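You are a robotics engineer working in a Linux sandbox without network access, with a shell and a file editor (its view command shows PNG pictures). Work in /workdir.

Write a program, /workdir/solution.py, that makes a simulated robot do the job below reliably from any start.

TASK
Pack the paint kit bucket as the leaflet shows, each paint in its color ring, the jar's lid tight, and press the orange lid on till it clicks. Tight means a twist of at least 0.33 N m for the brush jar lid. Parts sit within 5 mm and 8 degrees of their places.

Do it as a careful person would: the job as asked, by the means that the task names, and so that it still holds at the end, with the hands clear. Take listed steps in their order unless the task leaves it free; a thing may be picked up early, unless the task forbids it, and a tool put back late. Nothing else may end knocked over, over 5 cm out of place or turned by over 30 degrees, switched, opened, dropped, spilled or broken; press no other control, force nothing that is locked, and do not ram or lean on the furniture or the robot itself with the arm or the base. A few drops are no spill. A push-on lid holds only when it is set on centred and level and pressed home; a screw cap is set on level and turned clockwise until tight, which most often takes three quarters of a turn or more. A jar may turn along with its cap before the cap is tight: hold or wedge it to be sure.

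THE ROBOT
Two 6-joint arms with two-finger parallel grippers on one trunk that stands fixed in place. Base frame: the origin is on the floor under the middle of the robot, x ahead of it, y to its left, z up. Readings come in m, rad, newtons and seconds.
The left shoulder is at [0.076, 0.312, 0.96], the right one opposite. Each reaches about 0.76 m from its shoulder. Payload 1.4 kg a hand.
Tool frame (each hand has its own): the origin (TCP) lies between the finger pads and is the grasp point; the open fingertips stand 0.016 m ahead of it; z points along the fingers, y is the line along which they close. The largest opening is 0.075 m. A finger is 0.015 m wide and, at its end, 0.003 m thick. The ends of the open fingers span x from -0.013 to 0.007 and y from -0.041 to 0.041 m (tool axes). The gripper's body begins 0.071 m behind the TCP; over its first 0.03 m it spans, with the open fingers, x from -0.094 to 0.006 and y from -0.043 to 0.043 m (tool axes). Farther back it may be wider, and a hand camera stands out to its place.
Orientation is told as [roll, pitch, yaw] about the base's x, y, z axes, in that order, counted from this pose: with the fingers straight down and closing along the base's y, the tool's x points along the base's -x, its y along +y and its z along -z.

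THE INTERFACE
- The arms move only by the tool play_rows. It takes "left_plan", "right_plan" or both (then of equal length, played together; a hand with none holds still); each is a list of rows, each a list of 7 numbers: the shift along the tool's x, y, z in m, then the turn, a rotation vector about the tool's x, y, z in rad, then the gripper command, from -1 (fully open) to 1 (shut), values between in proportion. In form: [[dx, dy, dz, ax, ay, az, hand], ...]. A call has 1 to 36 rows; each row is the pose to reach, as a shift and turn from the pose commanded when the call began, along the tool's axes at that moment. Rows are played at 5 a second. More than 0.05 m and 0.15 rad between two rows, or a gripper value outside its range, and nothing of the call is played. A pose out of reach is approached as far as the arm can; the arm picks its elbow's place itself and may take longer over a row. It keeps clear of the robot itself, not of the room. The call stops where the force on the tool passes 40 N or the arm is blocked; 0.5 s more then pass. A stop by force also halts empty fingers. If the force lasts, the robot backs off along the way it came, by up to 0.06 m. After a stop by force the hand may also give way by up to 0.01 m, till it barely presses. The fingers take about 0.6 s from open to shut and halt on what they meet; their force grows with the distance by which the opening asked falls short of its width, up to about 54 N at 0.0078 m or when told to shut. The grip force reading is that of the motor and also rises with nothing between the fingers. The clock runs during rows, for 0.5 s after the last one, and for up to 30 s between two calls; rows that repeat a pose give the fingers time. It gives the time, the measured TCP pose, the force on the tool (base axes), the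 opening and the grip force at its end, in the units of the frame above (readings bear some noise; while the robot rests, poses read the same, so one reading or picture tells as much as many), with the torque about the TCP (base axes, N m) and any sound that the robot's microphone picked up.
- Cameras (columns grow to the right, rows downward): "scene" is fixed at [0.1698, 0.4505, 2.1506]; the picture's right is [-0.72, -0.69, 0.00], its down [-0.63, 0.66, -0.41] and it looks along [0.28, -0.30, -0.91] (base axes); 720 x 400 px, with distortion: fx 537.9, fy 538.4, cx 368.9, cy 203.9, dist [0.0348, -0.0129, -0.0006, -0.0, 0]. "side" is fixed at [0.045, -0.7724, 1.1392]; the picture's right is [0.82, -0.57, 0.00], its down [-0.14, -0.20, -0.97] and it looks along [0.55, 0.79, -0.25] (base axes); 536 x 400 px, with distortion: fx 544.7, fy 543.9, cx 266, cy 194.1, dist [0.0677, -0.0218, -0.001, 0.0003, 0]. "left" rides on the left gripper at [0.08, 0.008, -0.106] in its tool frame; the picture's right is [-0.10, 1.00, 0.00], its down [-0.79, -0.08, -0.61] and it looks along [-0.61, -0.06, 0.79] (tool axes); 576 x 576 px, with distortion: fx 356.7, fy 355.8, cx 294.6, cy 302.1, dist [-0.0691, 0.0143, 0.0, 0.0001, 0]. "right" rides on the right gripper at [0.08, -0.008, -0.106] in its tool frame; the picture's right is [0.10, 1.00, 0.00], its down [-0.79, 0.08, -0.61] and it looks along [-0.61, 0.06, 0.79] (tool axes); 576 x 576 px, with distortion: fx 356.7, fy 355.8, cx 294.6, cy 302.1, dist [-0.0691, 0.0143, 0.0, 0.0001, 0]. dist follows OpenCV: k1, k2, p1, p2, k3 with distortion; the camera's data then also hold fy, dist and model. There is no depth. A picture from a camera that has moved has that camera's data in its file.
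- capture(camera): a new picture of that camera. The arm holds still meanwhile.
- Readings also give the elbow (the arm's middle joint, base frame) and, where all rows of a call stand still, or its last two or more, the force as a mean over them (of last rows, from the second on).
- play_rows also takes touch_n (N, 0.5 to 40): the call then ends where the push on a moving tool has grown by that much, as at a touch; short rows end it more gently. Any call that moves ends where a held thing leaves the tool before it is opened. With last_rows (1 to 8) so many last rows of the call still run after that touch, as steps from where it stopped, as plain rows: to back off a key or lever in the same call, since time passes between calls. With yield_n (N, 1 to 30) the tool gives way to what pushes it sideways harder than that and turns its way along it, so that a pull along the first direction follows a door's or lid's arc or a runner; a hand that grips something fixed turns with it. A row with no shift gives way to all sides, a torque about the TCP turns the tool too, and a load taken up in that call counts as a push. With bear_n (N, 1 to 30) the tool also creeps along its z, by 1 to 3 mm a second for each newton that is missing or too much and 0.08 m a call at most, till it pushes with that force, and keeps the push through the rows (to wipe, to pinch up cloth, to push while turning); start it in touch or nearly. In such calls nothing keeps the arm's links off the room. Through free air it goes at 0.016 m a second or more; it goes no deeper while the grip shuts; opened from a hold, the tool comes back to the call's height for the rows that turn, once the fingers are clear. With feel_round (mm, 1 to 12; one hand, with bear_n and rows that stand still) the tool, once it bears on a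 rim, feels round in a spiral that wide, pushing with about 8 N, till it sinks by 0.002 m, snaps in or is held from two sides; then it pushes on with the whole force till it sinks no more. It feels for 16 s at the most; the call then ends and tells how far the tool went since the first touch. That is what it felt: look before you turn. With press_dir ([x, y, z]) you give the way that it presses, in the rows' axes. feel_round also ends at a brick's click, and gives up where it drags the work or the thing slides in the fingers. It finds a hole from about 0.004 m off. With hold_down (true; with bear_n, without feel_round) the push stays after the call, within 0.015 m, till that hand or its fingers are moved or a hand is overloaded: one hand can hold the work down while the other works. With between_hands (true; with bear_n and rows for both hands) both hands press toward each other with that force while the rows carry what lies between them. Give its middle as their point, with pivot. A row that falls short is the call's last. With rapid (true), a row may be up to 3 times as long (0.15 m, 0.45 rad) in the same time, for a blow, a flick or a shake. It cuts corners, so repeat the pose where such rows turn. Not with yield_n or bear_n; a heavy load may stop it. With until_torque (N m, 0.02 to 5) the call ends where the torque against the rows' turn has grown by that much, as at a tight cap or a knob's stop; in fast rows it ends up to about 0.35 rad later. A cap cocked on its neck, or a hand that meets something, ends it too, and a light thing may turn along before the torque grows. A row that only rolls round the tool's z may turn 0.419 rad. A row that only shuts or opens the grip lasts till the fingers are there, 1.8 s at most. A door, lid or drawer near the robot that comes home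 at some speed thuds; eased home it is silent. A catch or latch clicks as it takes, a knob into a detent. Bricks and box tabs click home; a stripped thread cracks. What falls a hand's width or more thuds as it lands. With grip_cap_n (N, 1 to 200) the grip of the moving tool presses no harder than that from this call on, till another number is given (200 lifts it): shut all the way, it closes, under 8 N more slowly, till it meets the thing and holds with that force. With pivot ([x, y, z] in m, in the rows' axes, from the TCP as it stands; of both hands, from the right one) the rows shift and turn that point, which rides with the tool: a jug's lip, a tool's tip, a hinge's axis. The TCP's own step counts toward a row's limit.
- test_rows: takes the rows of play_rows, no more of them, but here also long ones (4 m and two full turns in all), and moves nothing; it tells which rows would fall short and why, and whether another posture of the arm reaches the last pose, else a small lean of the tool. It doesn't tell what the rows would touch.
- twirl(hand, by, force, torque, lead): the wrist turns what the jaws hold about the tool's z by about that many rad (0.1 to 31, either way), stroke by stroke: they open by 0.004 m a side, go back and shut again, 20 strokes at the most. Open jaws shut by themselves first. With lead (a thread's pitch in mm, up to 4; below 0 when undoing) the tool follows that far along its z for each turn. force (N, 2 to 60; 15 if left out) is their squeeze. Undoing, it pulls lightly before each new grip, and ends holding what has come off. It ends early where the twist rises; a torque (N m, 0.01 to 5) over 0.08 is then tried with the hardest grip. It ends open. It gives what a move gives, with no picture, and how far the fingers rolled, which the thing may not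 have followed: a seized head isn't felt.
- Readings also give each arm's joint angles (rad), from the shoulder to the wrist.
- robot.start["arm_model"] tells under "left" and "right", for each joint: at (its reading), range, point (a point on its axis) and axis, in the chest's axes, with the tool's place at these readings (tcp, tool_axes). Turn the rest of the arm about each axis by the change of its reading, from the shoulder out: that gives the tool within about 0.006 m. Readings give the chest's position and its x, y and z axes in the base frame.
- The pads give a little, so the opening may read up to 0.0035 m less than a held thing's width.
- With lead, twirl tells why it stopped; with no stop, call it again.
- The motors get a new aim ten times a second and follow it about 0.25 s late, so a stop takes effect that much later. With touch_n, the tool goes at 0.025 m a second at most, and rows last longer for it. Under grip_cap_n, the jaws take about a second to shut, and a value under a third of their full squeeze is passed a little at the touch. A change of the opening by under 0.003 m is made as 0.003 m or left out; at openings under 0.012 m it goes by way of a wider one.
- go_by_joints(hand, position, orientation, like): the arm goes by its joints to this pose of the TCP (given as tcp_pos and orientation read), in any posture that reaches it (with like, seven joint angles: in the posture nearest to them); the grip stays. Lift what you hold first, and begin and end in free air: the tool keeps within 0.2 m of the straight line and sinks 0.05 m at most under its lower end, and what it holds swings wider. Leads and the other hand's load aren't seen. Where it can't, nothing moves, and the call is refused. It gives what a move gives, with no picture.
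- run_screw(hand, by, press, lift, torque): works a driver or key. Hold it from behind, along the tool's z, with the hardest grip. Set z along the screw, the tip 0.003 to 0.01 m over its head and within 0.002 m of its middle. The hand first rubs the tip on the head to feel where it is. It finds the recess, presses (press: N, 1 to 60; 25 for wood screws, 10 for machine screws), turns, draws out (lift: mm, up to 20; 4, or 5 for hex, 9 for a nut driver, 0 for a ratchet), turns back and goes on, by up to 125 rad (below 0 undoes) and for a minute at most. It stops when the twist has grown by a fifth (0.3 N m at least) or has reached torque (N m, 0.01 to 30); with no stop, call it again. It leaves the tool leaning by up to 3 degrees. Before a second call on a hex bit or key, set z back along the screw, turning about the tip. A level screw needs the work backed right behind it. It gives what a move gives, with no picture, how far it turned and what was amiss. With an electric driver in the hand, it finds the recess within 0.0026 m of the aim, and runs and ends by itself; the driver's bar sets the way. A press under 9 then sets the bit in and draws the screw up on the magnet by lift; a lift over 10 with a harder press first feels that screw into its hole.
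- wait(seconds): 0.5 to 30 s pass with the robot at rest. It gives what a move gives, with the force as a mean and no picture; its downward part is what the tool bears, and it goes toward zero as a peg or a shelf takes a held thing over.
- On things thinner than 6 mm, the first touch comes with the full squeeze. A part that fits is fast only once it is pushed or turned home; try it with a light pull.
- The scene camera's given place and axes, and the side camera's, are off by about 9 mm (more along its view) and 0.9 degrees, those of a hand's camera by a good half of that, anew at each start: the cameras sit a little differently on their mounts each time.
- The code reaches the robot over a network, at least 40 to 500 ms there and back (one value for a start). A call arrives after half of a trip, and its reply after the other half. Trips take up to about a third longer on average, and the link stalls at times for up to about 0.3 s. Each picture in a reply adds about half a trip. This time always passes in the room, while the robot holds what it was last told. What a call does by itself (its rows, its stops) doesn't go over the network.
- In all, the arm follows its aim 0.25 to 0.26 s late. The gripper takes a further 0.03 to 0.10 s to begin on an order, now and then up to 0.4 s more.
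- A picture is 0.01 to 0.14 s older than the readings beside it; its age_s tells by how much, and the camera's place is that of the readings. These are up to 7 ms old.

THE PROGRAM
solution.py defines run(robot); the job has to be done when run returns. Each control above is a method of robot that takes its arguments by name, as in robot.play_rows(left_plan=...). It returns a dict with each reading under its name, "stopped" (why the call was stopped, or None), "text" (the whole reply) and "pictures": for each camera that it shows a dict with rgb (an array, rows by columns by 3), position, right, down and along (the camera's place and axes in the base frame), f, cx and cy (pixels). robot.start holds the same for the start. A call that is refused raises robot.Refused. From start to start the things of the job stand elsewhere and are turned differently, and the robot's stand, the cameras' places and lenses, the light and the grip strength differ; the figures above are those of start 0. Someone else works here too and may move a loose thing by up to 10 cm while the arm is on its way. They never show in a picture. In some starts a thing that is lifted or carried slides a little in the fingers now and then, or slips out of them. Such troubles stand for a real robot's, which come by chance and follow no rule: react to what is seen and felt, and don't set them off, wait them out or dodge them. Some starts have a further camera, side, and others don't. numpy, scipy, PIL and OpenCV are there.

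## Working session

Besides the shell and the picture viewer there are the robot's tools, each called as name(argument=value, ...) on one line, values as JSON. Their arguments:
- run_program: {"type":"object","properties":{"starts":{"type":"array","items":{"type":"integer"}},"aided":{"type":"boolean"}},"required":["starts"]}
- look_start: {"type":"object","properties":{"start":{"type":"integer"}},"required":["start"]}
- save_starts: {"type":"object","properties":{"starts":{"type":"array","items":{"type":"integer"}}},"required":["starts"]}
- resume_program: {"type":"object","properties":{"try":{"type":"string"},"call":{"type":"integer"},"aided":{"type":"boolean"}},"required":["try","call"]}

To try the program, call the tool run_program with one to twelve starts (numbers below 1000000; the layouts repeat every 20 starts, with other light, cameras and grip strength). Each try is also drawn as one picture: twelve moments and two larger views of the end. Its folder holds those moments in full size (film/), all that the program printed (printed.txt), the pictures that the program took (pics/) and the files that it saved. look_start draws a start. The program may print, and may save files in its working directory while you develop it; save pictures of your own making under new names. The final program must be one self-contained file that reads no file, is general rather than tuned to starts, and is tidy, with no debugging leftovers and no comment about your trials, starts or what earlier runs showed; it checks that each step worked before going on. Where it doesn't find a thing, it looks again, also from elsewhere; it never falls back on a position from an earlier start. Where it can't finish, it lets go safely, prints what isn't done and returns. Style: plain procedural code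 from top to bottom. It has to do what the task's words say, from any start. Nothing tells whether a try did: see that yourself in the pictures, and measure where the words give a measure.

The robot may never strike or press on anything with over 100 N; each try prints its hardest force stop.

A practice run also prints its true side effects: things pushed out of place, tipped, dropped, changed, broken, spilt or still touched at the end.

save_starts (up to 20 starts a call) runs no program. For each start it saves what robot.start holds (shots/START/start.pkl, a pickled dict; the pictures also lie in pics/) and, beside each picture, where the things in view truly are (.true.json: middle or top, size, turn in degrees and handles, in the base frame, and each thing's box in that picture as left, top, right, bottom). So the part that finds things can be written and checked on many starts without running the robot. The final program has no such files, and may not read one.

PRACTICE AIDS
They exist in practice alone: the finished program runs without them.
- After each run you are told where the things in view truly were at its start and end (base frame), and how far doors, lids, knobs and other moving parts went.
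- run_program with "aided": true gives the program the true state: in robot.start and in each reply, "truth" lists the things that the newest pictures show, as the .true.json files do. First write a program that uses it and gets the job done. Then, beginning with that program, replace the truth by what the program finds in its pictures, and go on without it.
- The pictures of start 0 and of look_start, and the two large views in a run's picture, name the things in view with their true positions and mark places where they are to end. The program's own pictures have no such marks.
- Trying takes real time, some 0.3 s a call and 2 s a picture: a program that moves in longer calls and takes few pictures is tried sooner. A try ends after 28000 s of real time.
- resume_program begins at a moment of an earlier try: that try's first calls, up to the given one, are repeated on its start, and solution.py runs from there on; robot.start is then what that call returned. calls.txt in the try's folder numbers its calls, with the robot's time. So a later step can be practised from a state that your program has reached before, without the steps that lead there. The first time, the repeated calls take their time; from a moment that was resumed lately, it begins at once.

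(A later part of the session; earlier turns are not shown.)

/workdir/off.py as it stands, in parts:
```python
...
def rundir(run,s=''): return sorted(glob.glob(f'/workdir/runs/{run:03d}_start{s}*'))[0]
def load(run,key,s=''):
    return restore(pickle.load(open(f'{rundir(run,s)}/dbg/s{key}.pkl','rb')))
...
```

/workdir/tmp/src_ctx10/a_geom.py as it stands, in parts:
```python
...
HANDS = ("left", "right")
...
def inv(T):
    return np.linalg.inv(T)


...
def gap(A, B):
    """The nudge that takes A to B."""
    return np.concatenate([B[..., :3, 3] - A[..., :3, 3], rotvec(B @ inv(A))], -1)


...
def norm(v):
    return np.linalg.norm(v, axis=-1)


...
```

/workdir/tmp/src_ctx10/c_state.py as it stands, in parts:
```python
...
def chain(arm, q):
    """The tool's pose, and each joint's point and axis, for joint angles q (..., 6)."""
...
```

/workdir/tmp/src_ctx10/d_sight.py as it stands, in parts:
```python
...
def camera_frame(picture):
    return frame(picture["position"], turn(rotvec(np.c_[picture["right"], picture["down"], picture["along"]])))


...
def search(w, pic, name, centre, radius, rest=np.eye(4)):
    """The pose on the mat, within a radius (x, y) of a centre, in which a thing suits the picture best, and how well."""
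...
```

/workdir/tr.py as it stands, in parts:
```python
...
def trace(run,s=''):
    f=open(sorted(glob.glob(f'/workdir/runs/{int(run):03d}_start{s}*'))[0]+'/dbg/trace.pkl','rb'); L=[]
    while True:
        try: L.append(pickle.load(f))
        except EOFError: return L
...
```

```bash
cd /workdir && cat src/j_job.py src/z_dev.py; cat build.py; cat off.py
```

```text
# ---------------------------------------------------------------- the job

def seat_mm(parent, position, entry, drop=0, **more):
    return seat_on(parent, frame(np.multiply(position, MM)), entry * MM, drop * MM, **more)


SEATS = {"caddy": seat_mm("bucket", (0, 0, 4), 94, 8),
         "jar": seat_mm("caddy", (*HOLES["jar"][:2], 4), 24, 12),
         "cap": seat_mm("jar", (0, 0, 66), 10, hands=["right"], hidden=True),
         **{name: seat_mm("caddy", (*HOLES[name][:2], 4), 24, 12) for name in ("varnish", *PAINTS)},
         "tray": seat_mm("bucket", (0, 0, 98.5), 37, hidden=True),
         "brush 1": seat_mm("tray", (46, 0, 3), 9), "brush 2": seat_mm("tray", (-46, 0, 3), 9),
         "dauber 1": seat_mm("tray", (0, 66, 3), 9), "dauber 2": seat_mm("tray", (0, -66, 3), 9),
         "lid": seat_mm("bucket", (0, 0, 124), 11.5, hidden=True)}
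WORK_PLACE = frame((0.455, -0.03, 0))


def end_pose(name):
    return end_pose(SEATS[name].parent) @ SEATS[name].local if name in SEATS else WORK_PLACE


def staged(w, name):
    """The other things as they will stand when this one's turn comes."""
    before = ["bucket", *list(SEATS)[:list(SEATS).index(name)]]
    return [posed(w, other, end_pose(other)) for other in before] + known(w, [*before, name])


def end_seat(name):
    return seat_on(None, end_pose(name), SEATS[name].entry, SEATS[name].drop, SEATS[name].hands)


def waiting_spot(w, name):
    return stopover(w, name, end_seat(name), known(w, [name]), staged(w, name))


def clear_for_bucket(w, name):
    """Sets a small thing aside if it is in the bucket's way, or could not be packed from where it is."""
    thing, then = w.things[name], staged(w, name)
    in_the_way = room(then[:1], apply(thing.T, thing.skin)).min() < 0.015
    if in_the_way or not plan_carry(w, name, holds_now(w, name, then), end_seat(name), then):
        carry(w, name, waiting_spot)


def seat_for(w, name):
    return SEATS.get(name, seat_on(None, WORK_PLACE))


def pack(w, name):
    if name == "lid":
        close_bucket(w)
    elif name == "cap":
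        close_jar(w)
    else:
        carry(w, name, seat_for)


def small_things(w):
    return sorted((name for name in SEATS if name not in LARGE), key=lambda n: (n in HOLES, -w.things[n].high[1]))


def withdraw(w):
    """Puts down what the hands still hold, on a free spot or else where they are, and takes them out of the way."""
    check_grips(w)
    for arm in w.arms.values():
        for spot in free_spots(w, arm.holds, known(w, family(w, arm.holds)), arm.name)[:3] if arm.holds else ():
            if arm.holds:
                set_down(w, arm, seat_on(None, spot))
        while arm.holds:
            height = arm.T[2, 3]
            lifted(w, arm, arm.T, [-0.012], 0.15)
            if arm.T[2, 3] > height - 5 * MM:
                let_go(w, arm, seat_on(None, np.eye(4)))
        park(w, arm)


def pack_surely(w, name):
    """Packs a thing. If that fails, it empties the hands, looks at the bucket and the thing afresh, and tries once more."""
    try:
        pack(w, name)
    except RuntimeError as trouble:
        print(f"trying again, as {trouble}")
        withdraw(w)
        w.things["bucket"].doubted = w.things[name].doubted = True
        settle_doubts(w)
        if norm(gap(w.things["bucket"].T, WORK_PLACE) * [1, 1, 1, 0.1, 0.1, 0.1]) > 0.02:
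            pack(w, "bucket")
        pack(w, name)


def run(robot):
    w, todo = new_world(robot), ["bucket", *SEATS]
    try:
        survey(w)
        for name in small_things(w):
            clear_for_bucket(w, name)
        while todo:
            pack_surely(w, todo[0])
            todo.pop(0)
        print("the kit is packed and its lid has clicked")
    except (RuntimeError, ValueError, robot.Refused) as trouble:
        print(f"stopped, as {trouble}; not done: {', '.join(todo)}")
    withdraw(w)
import pickle, time, os, sys, traceback, copy
np.set_printoptions(precision=1, suppress=True, linewidth=200)
import ctypes
    for f in ("scipy_openblas_set_num_threads64_", "scipy_openblas_set_num_threads", "openblas_set_num_threads"):
        getattr(ctypes.CDLL(l), f, lambda n: 0)(1)
cv2.setNumThreads(1)
RESUME = None; STOP = 99; LIMIT = 4200; VERB = 1; AFTER = None
D = Record(calls=0, pics=0, truth=None, t0=time.time(), clock=0)
TRUE = {"caddy": "paint caddy", "varnish": "varnish bottle", "jar": "brush jar", "tray": "brush tray", "cap": "brush jar lid", "lid": "paint kit lid", "brush": "short foam brush", "dauber": "sponge dauber"}
class Spy:
    def __init__(s, r): s.r = r; s.start = r.start; s.Refused = r.Refused
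    def __getattr__(s, k):
        def f(**a):
            if time.time() - D.t0 > LIMIT and not getattr(D, "over", 0): D.over = 1; raise TimeoutError("dev limit")
            D.calls += 1; r = getattr(s.r, k)(**a); D.clock = r.get("time_s", D.clock); D.last = r
            if r.get("truth") and k == "capture": D.truth = r["truth"]
            extra = [l for l in r["text"].split("\n") if any(x in l.lower() for x in ("sound", "heard", "reach", "stopped", "short"))]
            if r["stopped"] or extra or VERB > 2: say("  !", k, {x: y for x, y in a.items() if "plan" not in x and x != "press_dir"}, (" | ".join(extra) or str(r["stopped"]))[:170])
            return r
        return f
def say(*a, loud=False):
    os.makedirs("dbg", exist_ok=True); print(f"[{D.calls}]", *a, file=open("dbg/log.txt", "a"))
    if loud: print(f"[{D.calls} {D.clock:.0f}s]", *a, flush=True)
def snapshot(w):
    return dict(x=w.x, P=w.P, level=w.level, arms=w.arms, cameras=w.cameras, calls=D.calls, pics=D.pics, extra={k: v for k, v in vars(w).items() if k not in ("robot", "x", "P", "level", "arms", "cameras", "things", "reply")},
                things={n: {k: v for k, v in vars(t).items() if k not in ("shape", "skin", "G", "low", "high")} for n, t in w.things.items()})
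def restore(s, robot=None):
    w = Record(robot=robot, x=s["x"].copy(), P=s["P"].copy(), level=s["level"], arms=copy.deepcopy(s["arms"]), cameras=s["cameras"], things={}, reply=None, **{"clicks": 0, **s["extra"]})
    for n, shape in kit_shapes().items():
        skin = skin_of(shape); w.things[n] = Record(shape=shape, skin=skin, low=skin.min(0), high=skin.max(0), **{"doubted": False, **s["things"][n]})
    for a in w.arms.values(): a.watches = getattr(a, "watches", False)
    refresh(w, w.x); D.calls, D.pics = s["calls"], s["pics"]
    return w
def overlay(w, pic, k=1.0):
    T = known(w); E = visible_edges(pic, pic.C, T, T); uv = project(pic, pic.C, E.P)
    im = cv2.resize(np.clip(pic.image * (0.7 + 0.3 * pic.clear[..., None]) * 1.2, 0, 255).astype("u1"), None, fx=k, fy=k, interpolation=cv2.INTER_CUBIC)
    if len(uv):
        off, sure = find_edges(pic, uv, E.n, E.step, 2)
        for u, o, s in zip(uv, off, sure): cv2.circle(im, tuple(int(round(v)) for v in (u + .5) * k - .5), 1, (0, 255, 0) if s > .3 and abs(o) < 1.2 else (255, 0, 255), -1)
    return im
def true_of(w, name):
    if not D.truth or name in ("mat", "bucket"): return None
    t = w.things[name]; c = apply(inv(node_of(w, "base", w.x)[0]) @ t.T, (t.low + t.high) / 2)
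    L = [e for e in (D.truth["things"] if isinstance(D.truth, dict) else D.truth) if e["name"] == TRUE.get(name.split()[0], "travel paint")]
    if not L: return None
    e = min(L, key=lambda e: norm(e["centre"] - c)); return (c - e["centre"]) * 1e3, e
_take_picture, _look, _put, _travel, _home_in = take_picture, look, put, travel, home_in
def take_picture(w, camera):
    p = w.robot.capture(camera=camera)["pictures"][camera]; D.pics += 1
    os.makedirs("dbg", exist_ok=True); s = snapshot(w); s["P"] = s["P"].astype("f4"); s["truth"] = D.truth; s["camera"] = camera
    s["picture"] = {**p, "rgb": cv2.imencode(".png", p["rgb"])[1]}
    pickle.dump(s, open(f"dbg/p{D.pics:03d}.pkl", "wb"))
    return prepare(w, camera, p)
def look(w, camera):
    pic = _look(w, camera); S = pic.support; arm = w.arms.get(camera)
    cv2.imwrite(f"dbg/p{D.pics:03d}.jpg", overlay(w, pic)[..., ::-1], [1, 85])
    o = f"  look {D.pics} {camera[0]} all {np.average([v[0] for v in S.values()], weights=[v[1] for v in S.values()]) if S else 0:.2f}"
    o += " low:" + ",".join(f"{n}{v[0]:.1f}/{v[1]}" for n, v in S.items() if v[0] < 0.4 and v[1] > 15 and n != "mat")
    n = getattr(D, "focus", None)
    if n:
        o += f" | {n} {S.get(n, (0, 0))[0]:.2f}/{S.get(n, (0, 0))[1]}"; a = true_of(w, n); par = getattr(D, "parent", None); b = true_of(w, par) if par and w.things[n].parent else None
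        if a: o += f" err {a[0] - b[0]} rel" if b else f" err {a[0]}"; o += f" tilt {tilt_of(w.things[n].T) / DEG:.1f}/{a[1]['tilt']}"
    if VERB: say(o)
    return pic
def home_in(w, arm, T, *a, **k):
    m0 = miss_of(arm, T, a[0] if a else np.zeros(3)); c = D.calls; m = _home_in(w, arm, T, *a, **k)
    if VERB > 1: say("  home", m0 * 1e3, "->", m * 1e3, D.calls - c)
    return m
_play = play
def play(w, arm, aims, **o):
    a0, q0, T0 = arm.aim.copy(), arm.q.copy(), arm.T; r = _play(w, arm, aims, **o); os.makedirs("dbg", exist_ok=True)
    pickle.dump(dict(call=D.calls, hand=arm.name, a0=a0, q0=q0, T0=T0, aims=np.array(aims), q=arm.q, aim=arm.aim, side=arm.side, T=arm.T, holds=arm.holds, o=o,
                     reply={k: v for k, v in w.reply.items() if k not in ("pictures", "truth")}), open("dbg/trace.pkl", "ab"))
    return r
_set_fingers = set_fingers
def set_fingers(w, arm, opening):
    _set_fingers(w, arm, opening)
    if opening == 0: say(f"  shut {arm.opening * 1e3:.1f}")
def wrap_fn(name, before=None, show=lambda r: r):
    f = globals()[name]
    def g(w, *a, **k):
        if before: before(w, *a, **k)
        r = f(w, *a, **k); say(name, "->", show(r)); return r
    globals()[name] = g
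_lower = lower
def lower(w, arm, seat):
    m0 = miss_of(arm, poised_at(w, arm, seat), tip_point(w, arm)); m0 = (m0 - m0[2] * dip_of(w, arm) * [1, 1, 0, 1, 1, 1])[:3]; f0 = w.reply[arm.name + "_ft_force"][2]; r = _lower(w, arm, seat)
    say("  lower", r, "from", -m0 * 1e3, "to", -short_of(w, arm, seat)[:3] * 1e3, f"q2 {arm.q[2]:.2f} drop {seat.drop * 1e3:.0f} Fz {f0}->{w.reply[arm.name + '_ft_force'][2]}"); return r
def _b_take(w, name, plan):
    D.focus = name; g = plan.tool
    say(f"take {name} at {w.things[name].T[:3, 3] * 1e3} {plan.arm.name} merit {plan.merit:.1f} lean {np.arccos(min(1, -g[2, 2])) / DEG:.0f} bearing {yaw_of(plan.tool @ DOWN) / DEG:.0f}")
def _b_set(w, arm, seat, *a):
    D.parent = seat.parent; say(f"set {arm.holds} w {arm.opening * 1e3:.1f} on {seat.parent} {seat_pose(w, seat)[:3, 3] * 1e3}")
wrap_fn("take", _b_take); wrap_fn("set_down", _b_set); wrap_fn("hunt", lambda w, n: say("hunt", n)); wrap_fn("locate")
for _n in ("screw_on", "regrip", "twist_tight", "tighten", "draw_near"): wrap_fn(_n)
wrap_fn("press_home")
_twist_of = twist_of
def twist_of(w, arm, axis):
    r = _twist_of(w, arm, axis); say(f"  twist {r:.2f} left {_twist_of(w, w.arms['left'], axis):.2f} F", np.array(w.reply["right_ft_force"]), np.array(w.reply["left_ft_force"]), f"yaw {yaw_of(inv(MEETING) @ arm.T @ DOWN) / DEG:.0f}"); return r
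_check_grips = check_grips
def check_grips(w):
    for a in w.arms.values():
        if a.holds and not still_held(a): say(f"NOTE LOST {a.holds} at {w.things[a.holds].T[:3, 3] * 1e3}")
    _check_grips(w)
def steps(w):
    return [(clear_for_bucket, name) for name in small_things(w)] + [(pack_surely, name) for name in ("bucket", *SEATS)]
def run(robot):
    spy = Spy(robot)
    if RESUME:
        w = restore(pickle.load(open(f"/workdir/runs/{RESUME[0]}/dbg/s{RESUME[1]}.pkl", "rb")), spy); first = RESUME[-1]
    else:
        w = new_world(spy); survey(w); first = 0
        say("survey", " ".join(f"{t.name}{t.T[:2, 3] * 1e3}" for t in known(w)), f"cpu {time.time() - D.t0:.0f}")
    os.makedirs("dbg", exist_ok=True)
    try:
        for i, (action, name) in enumerate(steps(w)):
            if i < first: continue
            pickle.dump(snapshot(w), open(f"dbg/s{i}.pkl", "wb")); D.focus = None
            if i >= STOP: say("STOP", i); break
            say(f"== STEP {i} {action.__name__[:4]} {name} real {time.time() - D.t0:.0f}"); action(w, name)
        if AFTER: AFTER(w)
    except Exception:
        say(traceback.format_exc()[-700:]); print(traceback.format_exc()[-120:]); pickle.dump(snapshot(w), open("dbg/send.pkl", "wb"))
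    if STOP == 99 and not getattr(D, "over", 0): withdraw(w)
    say("END real", round(time.time() - D.t0), loud=True)
import sys,glob
parts=[open(f).read().rstrip('\n') for f in sorted(glob.glob('/workdir/src/[a-y]_*.py'))]
open('/workdir/lib.py','w').write('\n\n\n'.join(parts)+'\n')
if len(sys.argv)>1 and sys.argv[1]=='final': open('/workdir/solution.py','w').write('\n\n\n'.join(parts)+'\n')
elif len(sys.argv)>1:
    parts.append(open('/workdir/src/z_dev.py').read())
    for a in sys.argv[1:]:
        if a.endswith('.py'): parts.append(open(a).read())
        elif '=' in a: parts.append(a)
    open('/workdir/solution.py','w').write('\n\n\n'.join(parts)+'\n')
import sys,glob,subprocess,os
parts=[open(f).read() for f in sorted(glob.glob('/workdir/src/[a-y]_*.py'))]+[open('/workdir/src/z_dev.py').read()]
open('/workdir/devlib.py','w').write('\n\n'.join(parts)); sys.path.insert(0,'/workdir')
from devlib import *
import devlib
def rundir(run,s=''): return sorted(glob.glob(f'/workdir/runs/{run:03d}_start{s}*'))[0]
def load(run,key,s=''):
    return restore(pickle.load(open(f'{rundir(run,s)}/dbg/s{key}.pkl','rb')))
def loadpic(run,n,s=''):
    S=pickle.load(open(f'{rundir(run,s)}/dbg/p{n:03d}.pkl','rb')); S['P']=S['P'].astype(float); w=restore(S); D.truth=S['truth']
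    p=dict(S['picture']); p['rgb']=cv2.imdecode(p['rgb'],1); return w,prepare(w,S['camera'],p)
def save(ims,cols=3):
    h=max(i.shape[0] for i in ims); w=max(i.shape[1] for i in ims); ims=[np.pad(i,((0,h-i.shape[0]),(0,w-i.shape[1]),(0,0))) for i in ims]
    cols=min(cols,len(ims)); ims+=[ims[0]*0]*(-len(ims)%cols)
    cv2.imwrite('/workdir/tmp/a.png',np.vstack([np.hstack(ims[i:i+cols]) for i in range(0,len(ims),cols)])[...,::-1])
```

```bash
cd /workdir && cat bench.py; cat tmp/t3.py; cat r; cat sm; cat lg; cat pe; cat sub.py; cat tr.py; nproc; free -g | head -2
```

```text
# bench.py [variant.py ...] [only=jar,cap] [v]: replays the looks of held things, error of foot vs seat against the truth
import sys,re,glob,os,pickle
from off import *
import devlib as L
from multiprocessing import Pool
RUNS=[r for a in sys.argv if a.startswith('runs=') for r in a[5:].split(',')] or ['036']
for a in sys.argv[1:]:
    if a.endswith('.py'): exec(open(a).read(),L.__dict__)
    elif a.startswith('x:'): exec(a[2:],L.__dict__)
only=[x for a in sys.argv if a.startswith('only=') for x in a[5:].split(',')]
def episodes():
    E=[]
    for d in [d for r in RUNS for d in sorted(glob.glob(f'/workdir/runs/{r}_*'))]:
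        cur=None
        for l in open(d+'/dbg/log.txt'):
            m=re.search(r'\] set (.*) w [\d.]+ on (\w+)',l)
            if m and m.group(2) in ('caddy','jar','tray') and not (E and E[-1][:2]==(d,m.group(1)) and not took): cur=(d,m.group(1),[]); E.append(cur); took=False
            elif 'take ->' in l: took=True
            elif 'set_down ->' in l or 'lower True' in l: cur=None
            elif cur and re.search(r'look (\d+) ',l) and len(cur[2])<8: cur[2].append(int(re.search(r'look (\d+) ',l).group(1)))
    return [e for e in E if e[2] and not (e[0].endswith('036_start10') and e[1] in ('brush 2','dauber 1')) and (not only or kind(e[1]) in only)]
def kind(n): return 'paint' if n in PAINTS else n.split()[0]
def error(w,name):
    seat=SEATS[name]; a,b=true_of(w,name),true_of(w,seat.parent)
    if not a or not b: return np.full(3,np.nan)
    par=w.things[seat.parent]; e=a[0]-b[0]
    if seat.parent!='jar':
        yt=b[1]['yaw']*DEG+np.pi/2; d=wrap(yaw_of(par.T)-yt,np.pi); r=par.T[:3,:3]@seat.local[:3,3]
        e=e-np.cross(Z*d,r)*1e3
    return e
def one(e):
    d,name,ns=e; out=[]
    for i,n in enumerate(ns):
        S=pickle.load(open(f'{d}/dbg/p{n:03d}.pkl','rb')); S['P']=S['P'].astype(float); D.truth=S['truth']; p=dict(S['picture']); p['rgb']=cv2.imdecode(p['rgb'],1)
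        if i==0: w=restore(S); w.random=np.random.default_rng(1)
        else:
            for h,arm in w.arms.items():
                o=S['arms'][h]; keep,sh=np.exp(-(norm(o.q-arm.q)+0.08*(norm(o.q-arm.q)>0))/0.6),arm.slots[2]
                w.x[sh]*=keep; w.P[sh,:]*=keep; w.P[:,sh]*=keep; loosen(w,sh,SHAKE*np.sqrt(1-keep**2)); arm.q,arm.way,arm.opening=o.q,o.way,o.opening
            refresh(w,w.x)
        L.take_picture=lambda w,c:L.prepare(w,c,p); pic=L._look(w,S['camera'])
        out.append((n,error(w,name),pic.support.get(name,(0,0))[0],pic.support.get(SEATS[name].parent,(0,0))[0]))
        if 'draw' in sys.argv: cv2.imwrite(f'/workdir/tmp/bn_{d.split("start")[1]}_{n}.png',overlay(w,pic,1.5)[...,::-1])
    return out
if __name__=='__main__':
    E=episodes(); R=Pool(2).map(one,E,1); K={}
    for e,r in zip(E,R):
        r=r[1:] or r; err=np.array([x[1] for x in r]); K.setdefault(kind(e[1]),[]).append((np.nanmean(norm(err[:,:2])**2),*np.nanmean(err,0),np.mean([x[2] for x in r]),np.mean([x[3] for x in r])))
        if 'v' in sys.argv: print(e[0].split('_')[1],e[1],r[0][0],' '.join(f'({x[1][0]:.1f} {x[1][1]:.1f} {x[1][2]:.1f})' for x in (r[0],r[len(r)//2],r[-1])),f'{r[-1][2]:.2f} {r[-1][3]:.2f}')
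    print(' | '.join(f'{k}[{len(v)}] rms {np.sqrt(np.nanmean(np.array(v)[:,0])):.2f} max {np.sqrt(np.nanmax(np.array(v)[:,0])):.1f} m{np.nanmean(v,0)[1:4]} s{np.mean(v,0)[4]:.2f}/{np.mean(v,0)[5]:.2f}' for k,v in K.items()).replace(' | ','\n'))
# plans for each packing step from saved states
from off import *
import sys
for st in ('11','13','15','17','18'):
  o=''
  for i,name in enumerate(SEATS,14):
    try: w=load(40,i,st)
    except Exception: break
    things=known(w,family(w,name)); p=plan_carry(w,name,holds_now(w,name,things),SEATS[name],things)
    if not p: o+=f'{name}:None '; continue
    g=inv(w.things[name].T)@p.tool; m,t,d=leaving(w,p.arm,name,SEATS[name],things,g[None],np.array([p.width])); T=seat_pose(w,SEATS[name])@t[0]@g
    q=reach(w,p.arm,raised(T,SEATS[name].entry+0.005))[0][0]; q0=reach(w,p.arm,p.tool)[0][0]
    o+=f'{name}:{p.arm.name[0].upper()}{np.arccos(-T[2,2])/DEG*np.sign(-T[2,0]):.0f}/{yaw_of(T@DOWN)/DEG:.0f} m{m[0]:.1f} d{d[0]*1e3:.0f} e{q0[2]:.2f}>{q[2]:.2f}, '
  print(st,o,'\n')
#!/bin/bash
cd /workdir; python - < "$1" "${@:2}"
#!/bin/bash
# sm run [start]: compact summary of a log
for d in /workdir/runs/$(printf %03d $1)_start${2:-*}; do echo "#### $d"; python3 - $d/dbg/log.txt <<'P'
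import sys,re
o=''
for l in open(sys.argv[1]):
    m=re.match(r'\[(\d+)\] +(.*)',l)
    if not m: continue
    c,t=m.groups()
    if t.startswith('== STEP'):
        p=t.split()
        if o.endswith('] '): o=o[:o.rfind('\n')]
        o+=f"\n{p[2]} {' '.join(p[4:-2])} [{c}] "
    elif t.startswith('take') and ' at ' in t: p=t.split(); o+=f"{p[-7][0].upper()}{p[-3]}/{p[-1]} "
    elif t=='take -> False': o+=f'TAKE-FAIL[{c}] '
    elif t=='set_down -> False': o+=f'SET-FAIL[{c}] '
    elif t.startswith('lower'): o+='x' if 'False' in t else 'v '
    elif t.startswith('set ') and 'None' in t: o+='->('+' '.join(x.split('.')[0] for x in re.findall(r'-?[\d.]+',t[t.index('['):])[:2])+') '
    elif t.startswith('hunt') and '->' not in t: o+=t+' '
    elif t.startswith('feel'): o+='f'
    elif t.startswith(('screw_on','regrip','lift_jar','tighten','draw_near')): o+=t.replace(' -> ',':').replace(':True','').replace(':None','')+' '
    elif t.startswith('!'): o+='{'+t[2:90]+'} ' if 'feel_round' not in t else ''
    elif t.startswith(('END','NOTE')): o+=t+' '
    elif t.startswith(('Trace','~')) : o+='ERR '
print(o); L=open(sys.argv[1]).read().split('\n'); print(*[l for l in L if 'Error' in l][-1:])
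P
done
#!/bin/bash
# lg run [start] -> log
cat /workdir/runs/$(printf %03d $1)_start$2*/dbg/log.txt | sed 's/ low: |/ |/; s/ low:$//; s/  */ /g; s/\[ /[/g'
#!/bin/bash
# pe run start step: each peck with the last look before it
./lg $1 $2 | awk "/STEP $3 /,/STEP $(($3+1)) /" | grep -B1 "lower" | grep -v "^--" | sed 's/.*look \([0-9]*\) .*| [a-z]* /\1 /; s/drop [0-9]*//; s/ rel tilt/ t/; s/lower//' | paste - - | cut -c1-150
def sub(f,a,b,n=1):
    f='/workdir/src/'+f if '/' not in f else f
    s=open(f).read(); assert s.count(a)>=1,(f,a); open(f,'w').write(s.replace(a,b) if n==0 else s.replace(a,b,n))
import sys,glob,pickle,numpy as np
np.set_printoptions(suppress=True,linewidth=220)
def trace(run,s=''):
    f=open(sorted(glob.glob(f'/workdir/runs/{int(run):03d}_start{s}*'))[0]+'/dbg/trace.pkl','rb'); L=[]
    while True:
        try: L.append(pickle.load(f))
        except EOFError: return L
if __name__=='__main__':
    I=lambda v:' '.join(f'{x:4.0f}' for x in v)
    for t in trace(sys.argv[1],sys.argv[4] if len(sys.argv)>4 else ''):
        if int(sys.argv[2])<=t['call']<=int(sys.argv[3]):
            h=t['hand']; print(t['call'],h[0],f"{len(t['aims']):2d}",'dq',I((t['q']-t['q0'])*1e3),'|lag',I((t['aims'][-1]-t['q'])*1e3),'|dT',I((t['T'][:3,3]-t['T0'][:3,3])*1e3),'|F',I(t['reply'][h+'_ft_force']),'|q',' '.join(f'{x:.2f}' for x in t['q']))
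2
               total        used        free      shared  buff/cache   available
Mem:               3           0           1           0           2           3
```

```bash
cd /workdir && grep -h -B2 -A3 "measured one" runs/046_start2*/calls.txt | head -30; ls runs/046_start20 | head; head -c 1500 runs/046_start20/calls.txt; du -sh runs; df -h /workdir | tail -1
```

```text
calls.txt
dbg
film
film.png
pics
printed.txt
solution.py
1 0.5 s capture
2 22.5 s play_rows
3 22.7 s capture
4 26.6 s play_rows
5 26.8 s capture
6 30.9 s play_rows
7 33.5 s play_rows
8 33.6 s capture
9 36.7 s play_rows
10 36.9 s capture
11 70.3 s play_rows
12 70.5 s capture
13 73.6 s play_rows
14 75.5 s play_rows
15 75.7 s capture
16 78.4 s play_rows
17 80.9 s play_rows
18 83.4 s play_rows
19 83.6 s capture
20 86.2 s play_rows
21 88.7 s play_rows
22 91.0 s play_rows
23 91.2 s capture
24 92.7 s play_rows
25 94.2 s play_rows
26 96.5 s play_rows
27 99.5 s play_rows
28 101.2 s play_rows
29 101.4 s capture
30 102.1 s capture
31 106.7 s play_rows
32 106.9 s capture
33 109.6 s play_rows
34 112.1 s play_rows
35 114.0 s play_rows
36 114.2 s capture
37 117.1 s play_rows
38 119.6 s play_rows
39 120.7 s play_rows
40 122.2 s play_rows
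41 124.7 s play_rows
42 129.4 s play_rows
43 132.5 s play_rows
44 132.7 s capture
45 135.7 s play_rows
46 138.2 s play_rows
47 139.7 s play_rows
48 139.9 s capture
49 142.9 s play_rows
50 143.8 s play_rows
51 145.3 s play_rows
52 147.2 s play_rows
53 147.3 s capture
54 151.0 s play_rows
55 154.7 s play_rows
56 157.2 s play_rows
57 157.4 s capture
58 160.1 s play_rows
59 162.4 s play_rows
60 164.3 s play_rows
61 164.5 s capture
62 167.5 s play_rows
63 170.0 s play_rows
64 172.7 s play_rows
65 172.9 s capture
66 175.8 s play_rows
67 178.3 s play_rows
68 181.0 s play_rows
69 181.2 s capture
70 184.1 s play_rows
71 186.5 s play_rows
72 189.0 s play_rows
73 190.3 s play_rows
74 191.8 s play_rows
75 193.8 s play_rows
768.8G	runs
/dev/vda        252G   11G   71G  14% /
```

```bash
cd /workdir && cat > tmp/c1.py <<'E'
from off import *
import re
out=[]
for st in ('22','23','25','28','29','32'):
    d=rundir(46,st); log=open(d+'/dbg/log.txt').read()
    for f in sorted(glob.glob(d+'/dbg/p*.pkl')):
        S=pickle.load(open(f,'rb')); c=S['camera']
        if c not in HANDS: continue
        arm=S['arms'][c]; T=camera_frame(S['picture'])@inv(arm.given_mount)
        g=gap(chain(arm,arm.q)[0],T); n=int(f[-7:-4]); m=re.search(rf'look {n} . all ([\d.]+)',log)
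        out.append((int(st),n,norm(g[:3])*1e3,norm(g[3:])*1e3,arm.q[2],float(m.group(1)) if m else np.nan))
o=np.array(out); print(np.percentile(o[:,2],[10,50,75,90,97,99,100]),np.percentile(o[:,3],[10,50,75,90,97,99,100]))
np.set_printoptions(precision=2)
for lo,hi in ((0,.5),(.5,.6),(.6,.7),(.7,.9),(.9,1.2),(1.2,3)):
    k=(o[:,4]>lo)&(o[:,4]<=hi); print(lo,hi,k.sum(),np.percentile(o[k,2],[50,90,100]),np.nanmean(o[k,5]))
print(o[np.argsort(-o[:,2])[:15]])
print(S['picture'].keys()); print({k:v for k,v in S['picture'].items() if k!='rgb'})
E
./r tmp/c1.py; python - <<'E'
from tr import trace
for s in ('28','29'):
    for t in trace(46,s):
        if t['reply']['stopped']: print(s,t['call'],t['reply']['text'][:600],'\n')
E
```

```text
[0.3 0.7 1.  1.3 1.6 1.8 4.4] [ 0.8  1.7  2.3  3.1  4.3  5.2 12.5]
0 0.5 5 [1.24 2.93 4.05] 0.7779999999999999
0.5 0.6 28 [1.11 1.98 4.39] 0.7942857142857144
0.6 0.7 47 [0.78 1.45 2.05] 0.7817021276595745
0.7 0.9 119 [0.73 1.3  2.94] 0.790840336134454
0.9 1.2 526 [0.65 1.22 1.62] 0.7795817490494296
1.2 3 727 [0.8  1.29 2.24] 0.7514167812929848
[[ 29.    91.     4.39  11.69   0.58   0.07]
 [ 32.   131.     4.05  12.46   0.33   0.8 ]
 [ 32.   272.     2.94   4.34   0.89   0.89]
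 [ 32.   138.     2.7    6.69   0.75   0.78]
 [ 29.   179.     2.39   5.26   0.54   0.69]
 [ 32.   150.     2.24   7.75   1.41   0.73]
 [ 29.   144.     2.22   7.25   0.55   0.93]
 [ 23.    31.     2.2    2.1    0.75   0.6 ]
 [ 23.    32.     2.05   0.98   0.67   0.74]
 [ 23.    28.     1.9    0.95   1.29   0.88]
 [ 23.    30.     1.88   1.89   0.6    0.65]
 [ 25.    52.     1.84   2.86   1.29   0.76]
 [ 29.    30.     1.84   3.2    0.52   0.68]
 [ 25.   167.     1.82   2.74   0.63   0.86]
 [ 25.    83.     1.81   3.15   2.62   0.94]]
dict_keys(['position', 'right', 'down', 'along', 'f', 'cx', 'cy', 'fy', 'dist', 'model', 'age_s', 'rgb'])
{'position': array([ 0.29, -0.22,  1.06]), 'right': array([-0.75,  0.66, -0.07]), 'down': array([0.09, 0.21, 0.97]), 'along': array([ 0.66,  0.72, -0.21]), 'f': 356.7, 'cx': 294.6, 'cy': 302.1, 'fy': 355.8, 'dist': array([-0.07,  0.01,  0.  ,  0.  ,  0.  ]), 'model': 'radial', 'age_s': 0.11}
28 226 time_s: 455.5
left_tcp_pos: [0.2651, 0.4759, 1.0004]
left_orientation: [0.002, 0.071, 0.499]
left_ft_force: [1.1, -0.1, 0.1]
left_torque: [0.0, 0.01, 0.01]
left_opening: 0.0461
left_finger_force: 0.0
left_joint angles: [-0.672, 0.225, 0.0, 1.508, 1.48, 1.585, -0.173]
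left_elbow: [0.122, 0.3491, 1.217]
right_tcp_pos: [0.5758, -0.4139, 0.7828]
right_orientation: [-0.037, -0.042, -2.028]
right_ft_force: [-0.2, -0.6, 0.2]
right_torque: [-0.01, -0.02, 0.02]
right_opening: 0.0634
right_finger_force: 0.0
right_joint angles: [-0.288, 1.354, 0.0, 0.426, 1.405, 1.606, 1.742]
right_elbow: [0.326, -0.379, 

29 312 time_s: 644.4
left_tcp_pos: [0.6085, 0.0906, 0.9188]
left_orientation: [-0.023, -0.567, -0.012]
left_ft_force: [-7.2, 1.9, -2.4]
left_mean force: [-3.9, 1.91, -0.66]
left_torque: [-0.06, 0.0, 0.02]
left_opening: 0.0205
left_finger_force: 0.0
left_joint angles: [0.391, 1.101, 0.0, 0.443, 1.056, 1.751, 0.323]
left_elbow: [0.2959, 0.2029, 1.08]
right_tcp_pos: [0.2706, -0.4808, 1.0052]
right_orientation: [-0.013, 0.014, -0.529]
right_ft_force: [0.3, 0.1, 1.0]
right_mean force: [-0.05, 0.41, -1.35]
right_torque: [-0.01, 0.03, 0.01]
right_opening: 0.0205
right_finger_force: 0.0
right_joint angles: [ 
```

```bash
cd /workdir && python - <<'E'
from tr import trace
for s in ('28','29'):
    for t in trace(46,s):
        if t['reply']['stopped']: print(s,t['call'],t['reply']['text'].split('chest axes')[1][:700],'\n',t['reply']['stopped'])
E
for s in 20 24 27 28; do ./sm 46 $s; done
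```

```text
28 226 : [[1.0, 0.0, 0.0], [0.0, 1.0, 0.0], [0.0, 0.0, 1.0]]
stops so far: 1, the hardest at 40 N
stopped in row 6 (right hand): the force on the tool passed its limit at 40 N (the readings are from after the stop); the commanded pose is now the measured one 
 stopped in row 6 (right hand): the force on the tool passed its limit at 40 N (the readings are from after the stop); the commanded pose is now the measured one
29 312 : [[1.0, 0.0, -0.0001], [0.0, 1.0, 0.0], [0.0001, 0.0, 1.0]]
stops so far: 1
stopped in row 19 (left hand): the arm was blocked; the commanded pose is now the measured one 
 stopped in row 19 (left hand): the arm was blocked; the commanded pose is now the measured one
#### /workdir/runs/046_start20

0 brush 1 [10] R8/89 ->(443 -431) {play_rows {} stopped in row 7 (right hand): the held thing left the tool; the commanded } SET-FAIL[26] NOTE LOST brush 1 at [440.2 -14.2 140.4] hunt brush 1 R8/87 ->(443 -430) v 
1 brush 2 [53] R21/90 ->(399 -261) {play_rows {} stopped in row 5 (right hand): the held thing left the tool; the commanded } SET-FAIL[75] NOTE LOST brush 2 at [498.  -16.   96.6] hunt brush 2 L21/-124 ->(412 291) v 
2 cap [111] R30/75 ->(570 -433) v 
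3 dauber 1 [141] R8/2 ->(403 -396) v 
4 dauber 2 [162] R0/-73 ->(408 -180) v 
13 bucket [184] R30/-2 TAKE-FAIL[193] hunt bucket R30/-2 TAKE-FAIL[199] hunt tray hunt bucket R30/-2 TAKE-FAIL[208] hunt tray hunt bucket R30/-2 TAKE-FAIL[217] hunt tray hunt bucket R30/-2 TAKE-FAIL[226] hunt bucket R30/-2 TAKE-FAIL[248] R30/-2 TAKE-FAIL[261] R30/-3 TAKE-FAIL[263] hunt bucket R30/-3 TAKE-FAIL[270] hunt tray hunt bucket R30/-4 ->(455 -30) v 
14 caddy [302] R30/89 v 
15 jar [326] L37/22 v 
16 cap [368] R0/90 xxxv screw_on regrip regrip tighten v 
17 varnish [568] L37/14 v 
18 yellow [605] L20/96 xxxxxxxSET-FAIL[790] xxxxxxxxSET-FAIL[923] xxxxxxxxxxSET-FAIL[1028] xxxxxxxxxSET-FAIL[1177] ->(406 142) v {play_rows {} heard: thud} R22/30 TAKE-FAIL[1195] hunt yellow hunt bucket hunt yellow END real 3194 
RuntimeError: the yellow was not found
#### /workdir/runs/046_start24

0 brush 1 [10] R8/90 ->(453 -427) v 
1 brush 2 [29] R21/91 ->(412 -248) v 
2 cap [61] R30/76 ->(584 -417) v 
3 dauber 1 [87] R0/-74 ->(412 -381) v 
4 dauber 2 [109] R22/1 ->(599 -178) v 
13 bucket [133] R30/-1 ->(455 -30) v 
14 caddy [158] R30/90 v 
15 jar [189] L37/-12 v 
16 cap [224] R0/-120 v screw_on regrip regrip tighten xxv 
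17 varnish [390] L37/-13 v 
18 yellow [420] L22/-7 v 
19 orange [448] L22/-1 v 
20 red [479] L0/0 v 
21 purple [502] L30/2 v 
22 blue [526] L22/-2 v 
23 green [552] L22/-3 v 
24 tray [582] R37/-0 v 
25 brush 1 [616] R22/0 v 
26 brush 2 [646] R8/90 v 
27 dauber 1 [672] R22/0 xv 
28 dauber 2 [707] R22/0 v 
29 lid [734] draw_near L30/-89 hunt bucket ->(462 293) v hunt lid hunt bucket END real 2187 
RuntimeError: the bucket was not found
#### /workdir/runs/046_start27

0 brush 1 [10] R21/92 TAKE-FAIL[13] hunt brush 1 R28/93 TAKE-FAIL[20] ERR END real 363 
RuntimeError: the brush 1 could not be brought to its place
#### /workdir/runs/046_start28

0 brush 1 [11] R21/91 ->(451 -428) v 
1 brush 2 [42] R0/89 ->(414 -227) v 
2 cap [69] R30/72 ->(586 -419) v 
3 dauber 1 [93] R0/-85 ->(413 -382) v 
4 dauber 2 [115] R8/5 ->(412 -334) v 
13 bucket [135] R30/-1 ->(455 -30) v 
14 caddy [160] R30/90 v 
15 jar [189] L37/21 v 
16 cap [220] R0/-120 {play_rows {} stopped in row 6 (right hand): the force on the tool passed its limit at 40} v screw_on ->(421 147) SET-FAIL[336] ->(475 134) SET-FAIL[336] ->(518 182) SET-FAIL[336] hunt bucket hunt cap END real 1038 
RuntimeError: the cap was not found
```

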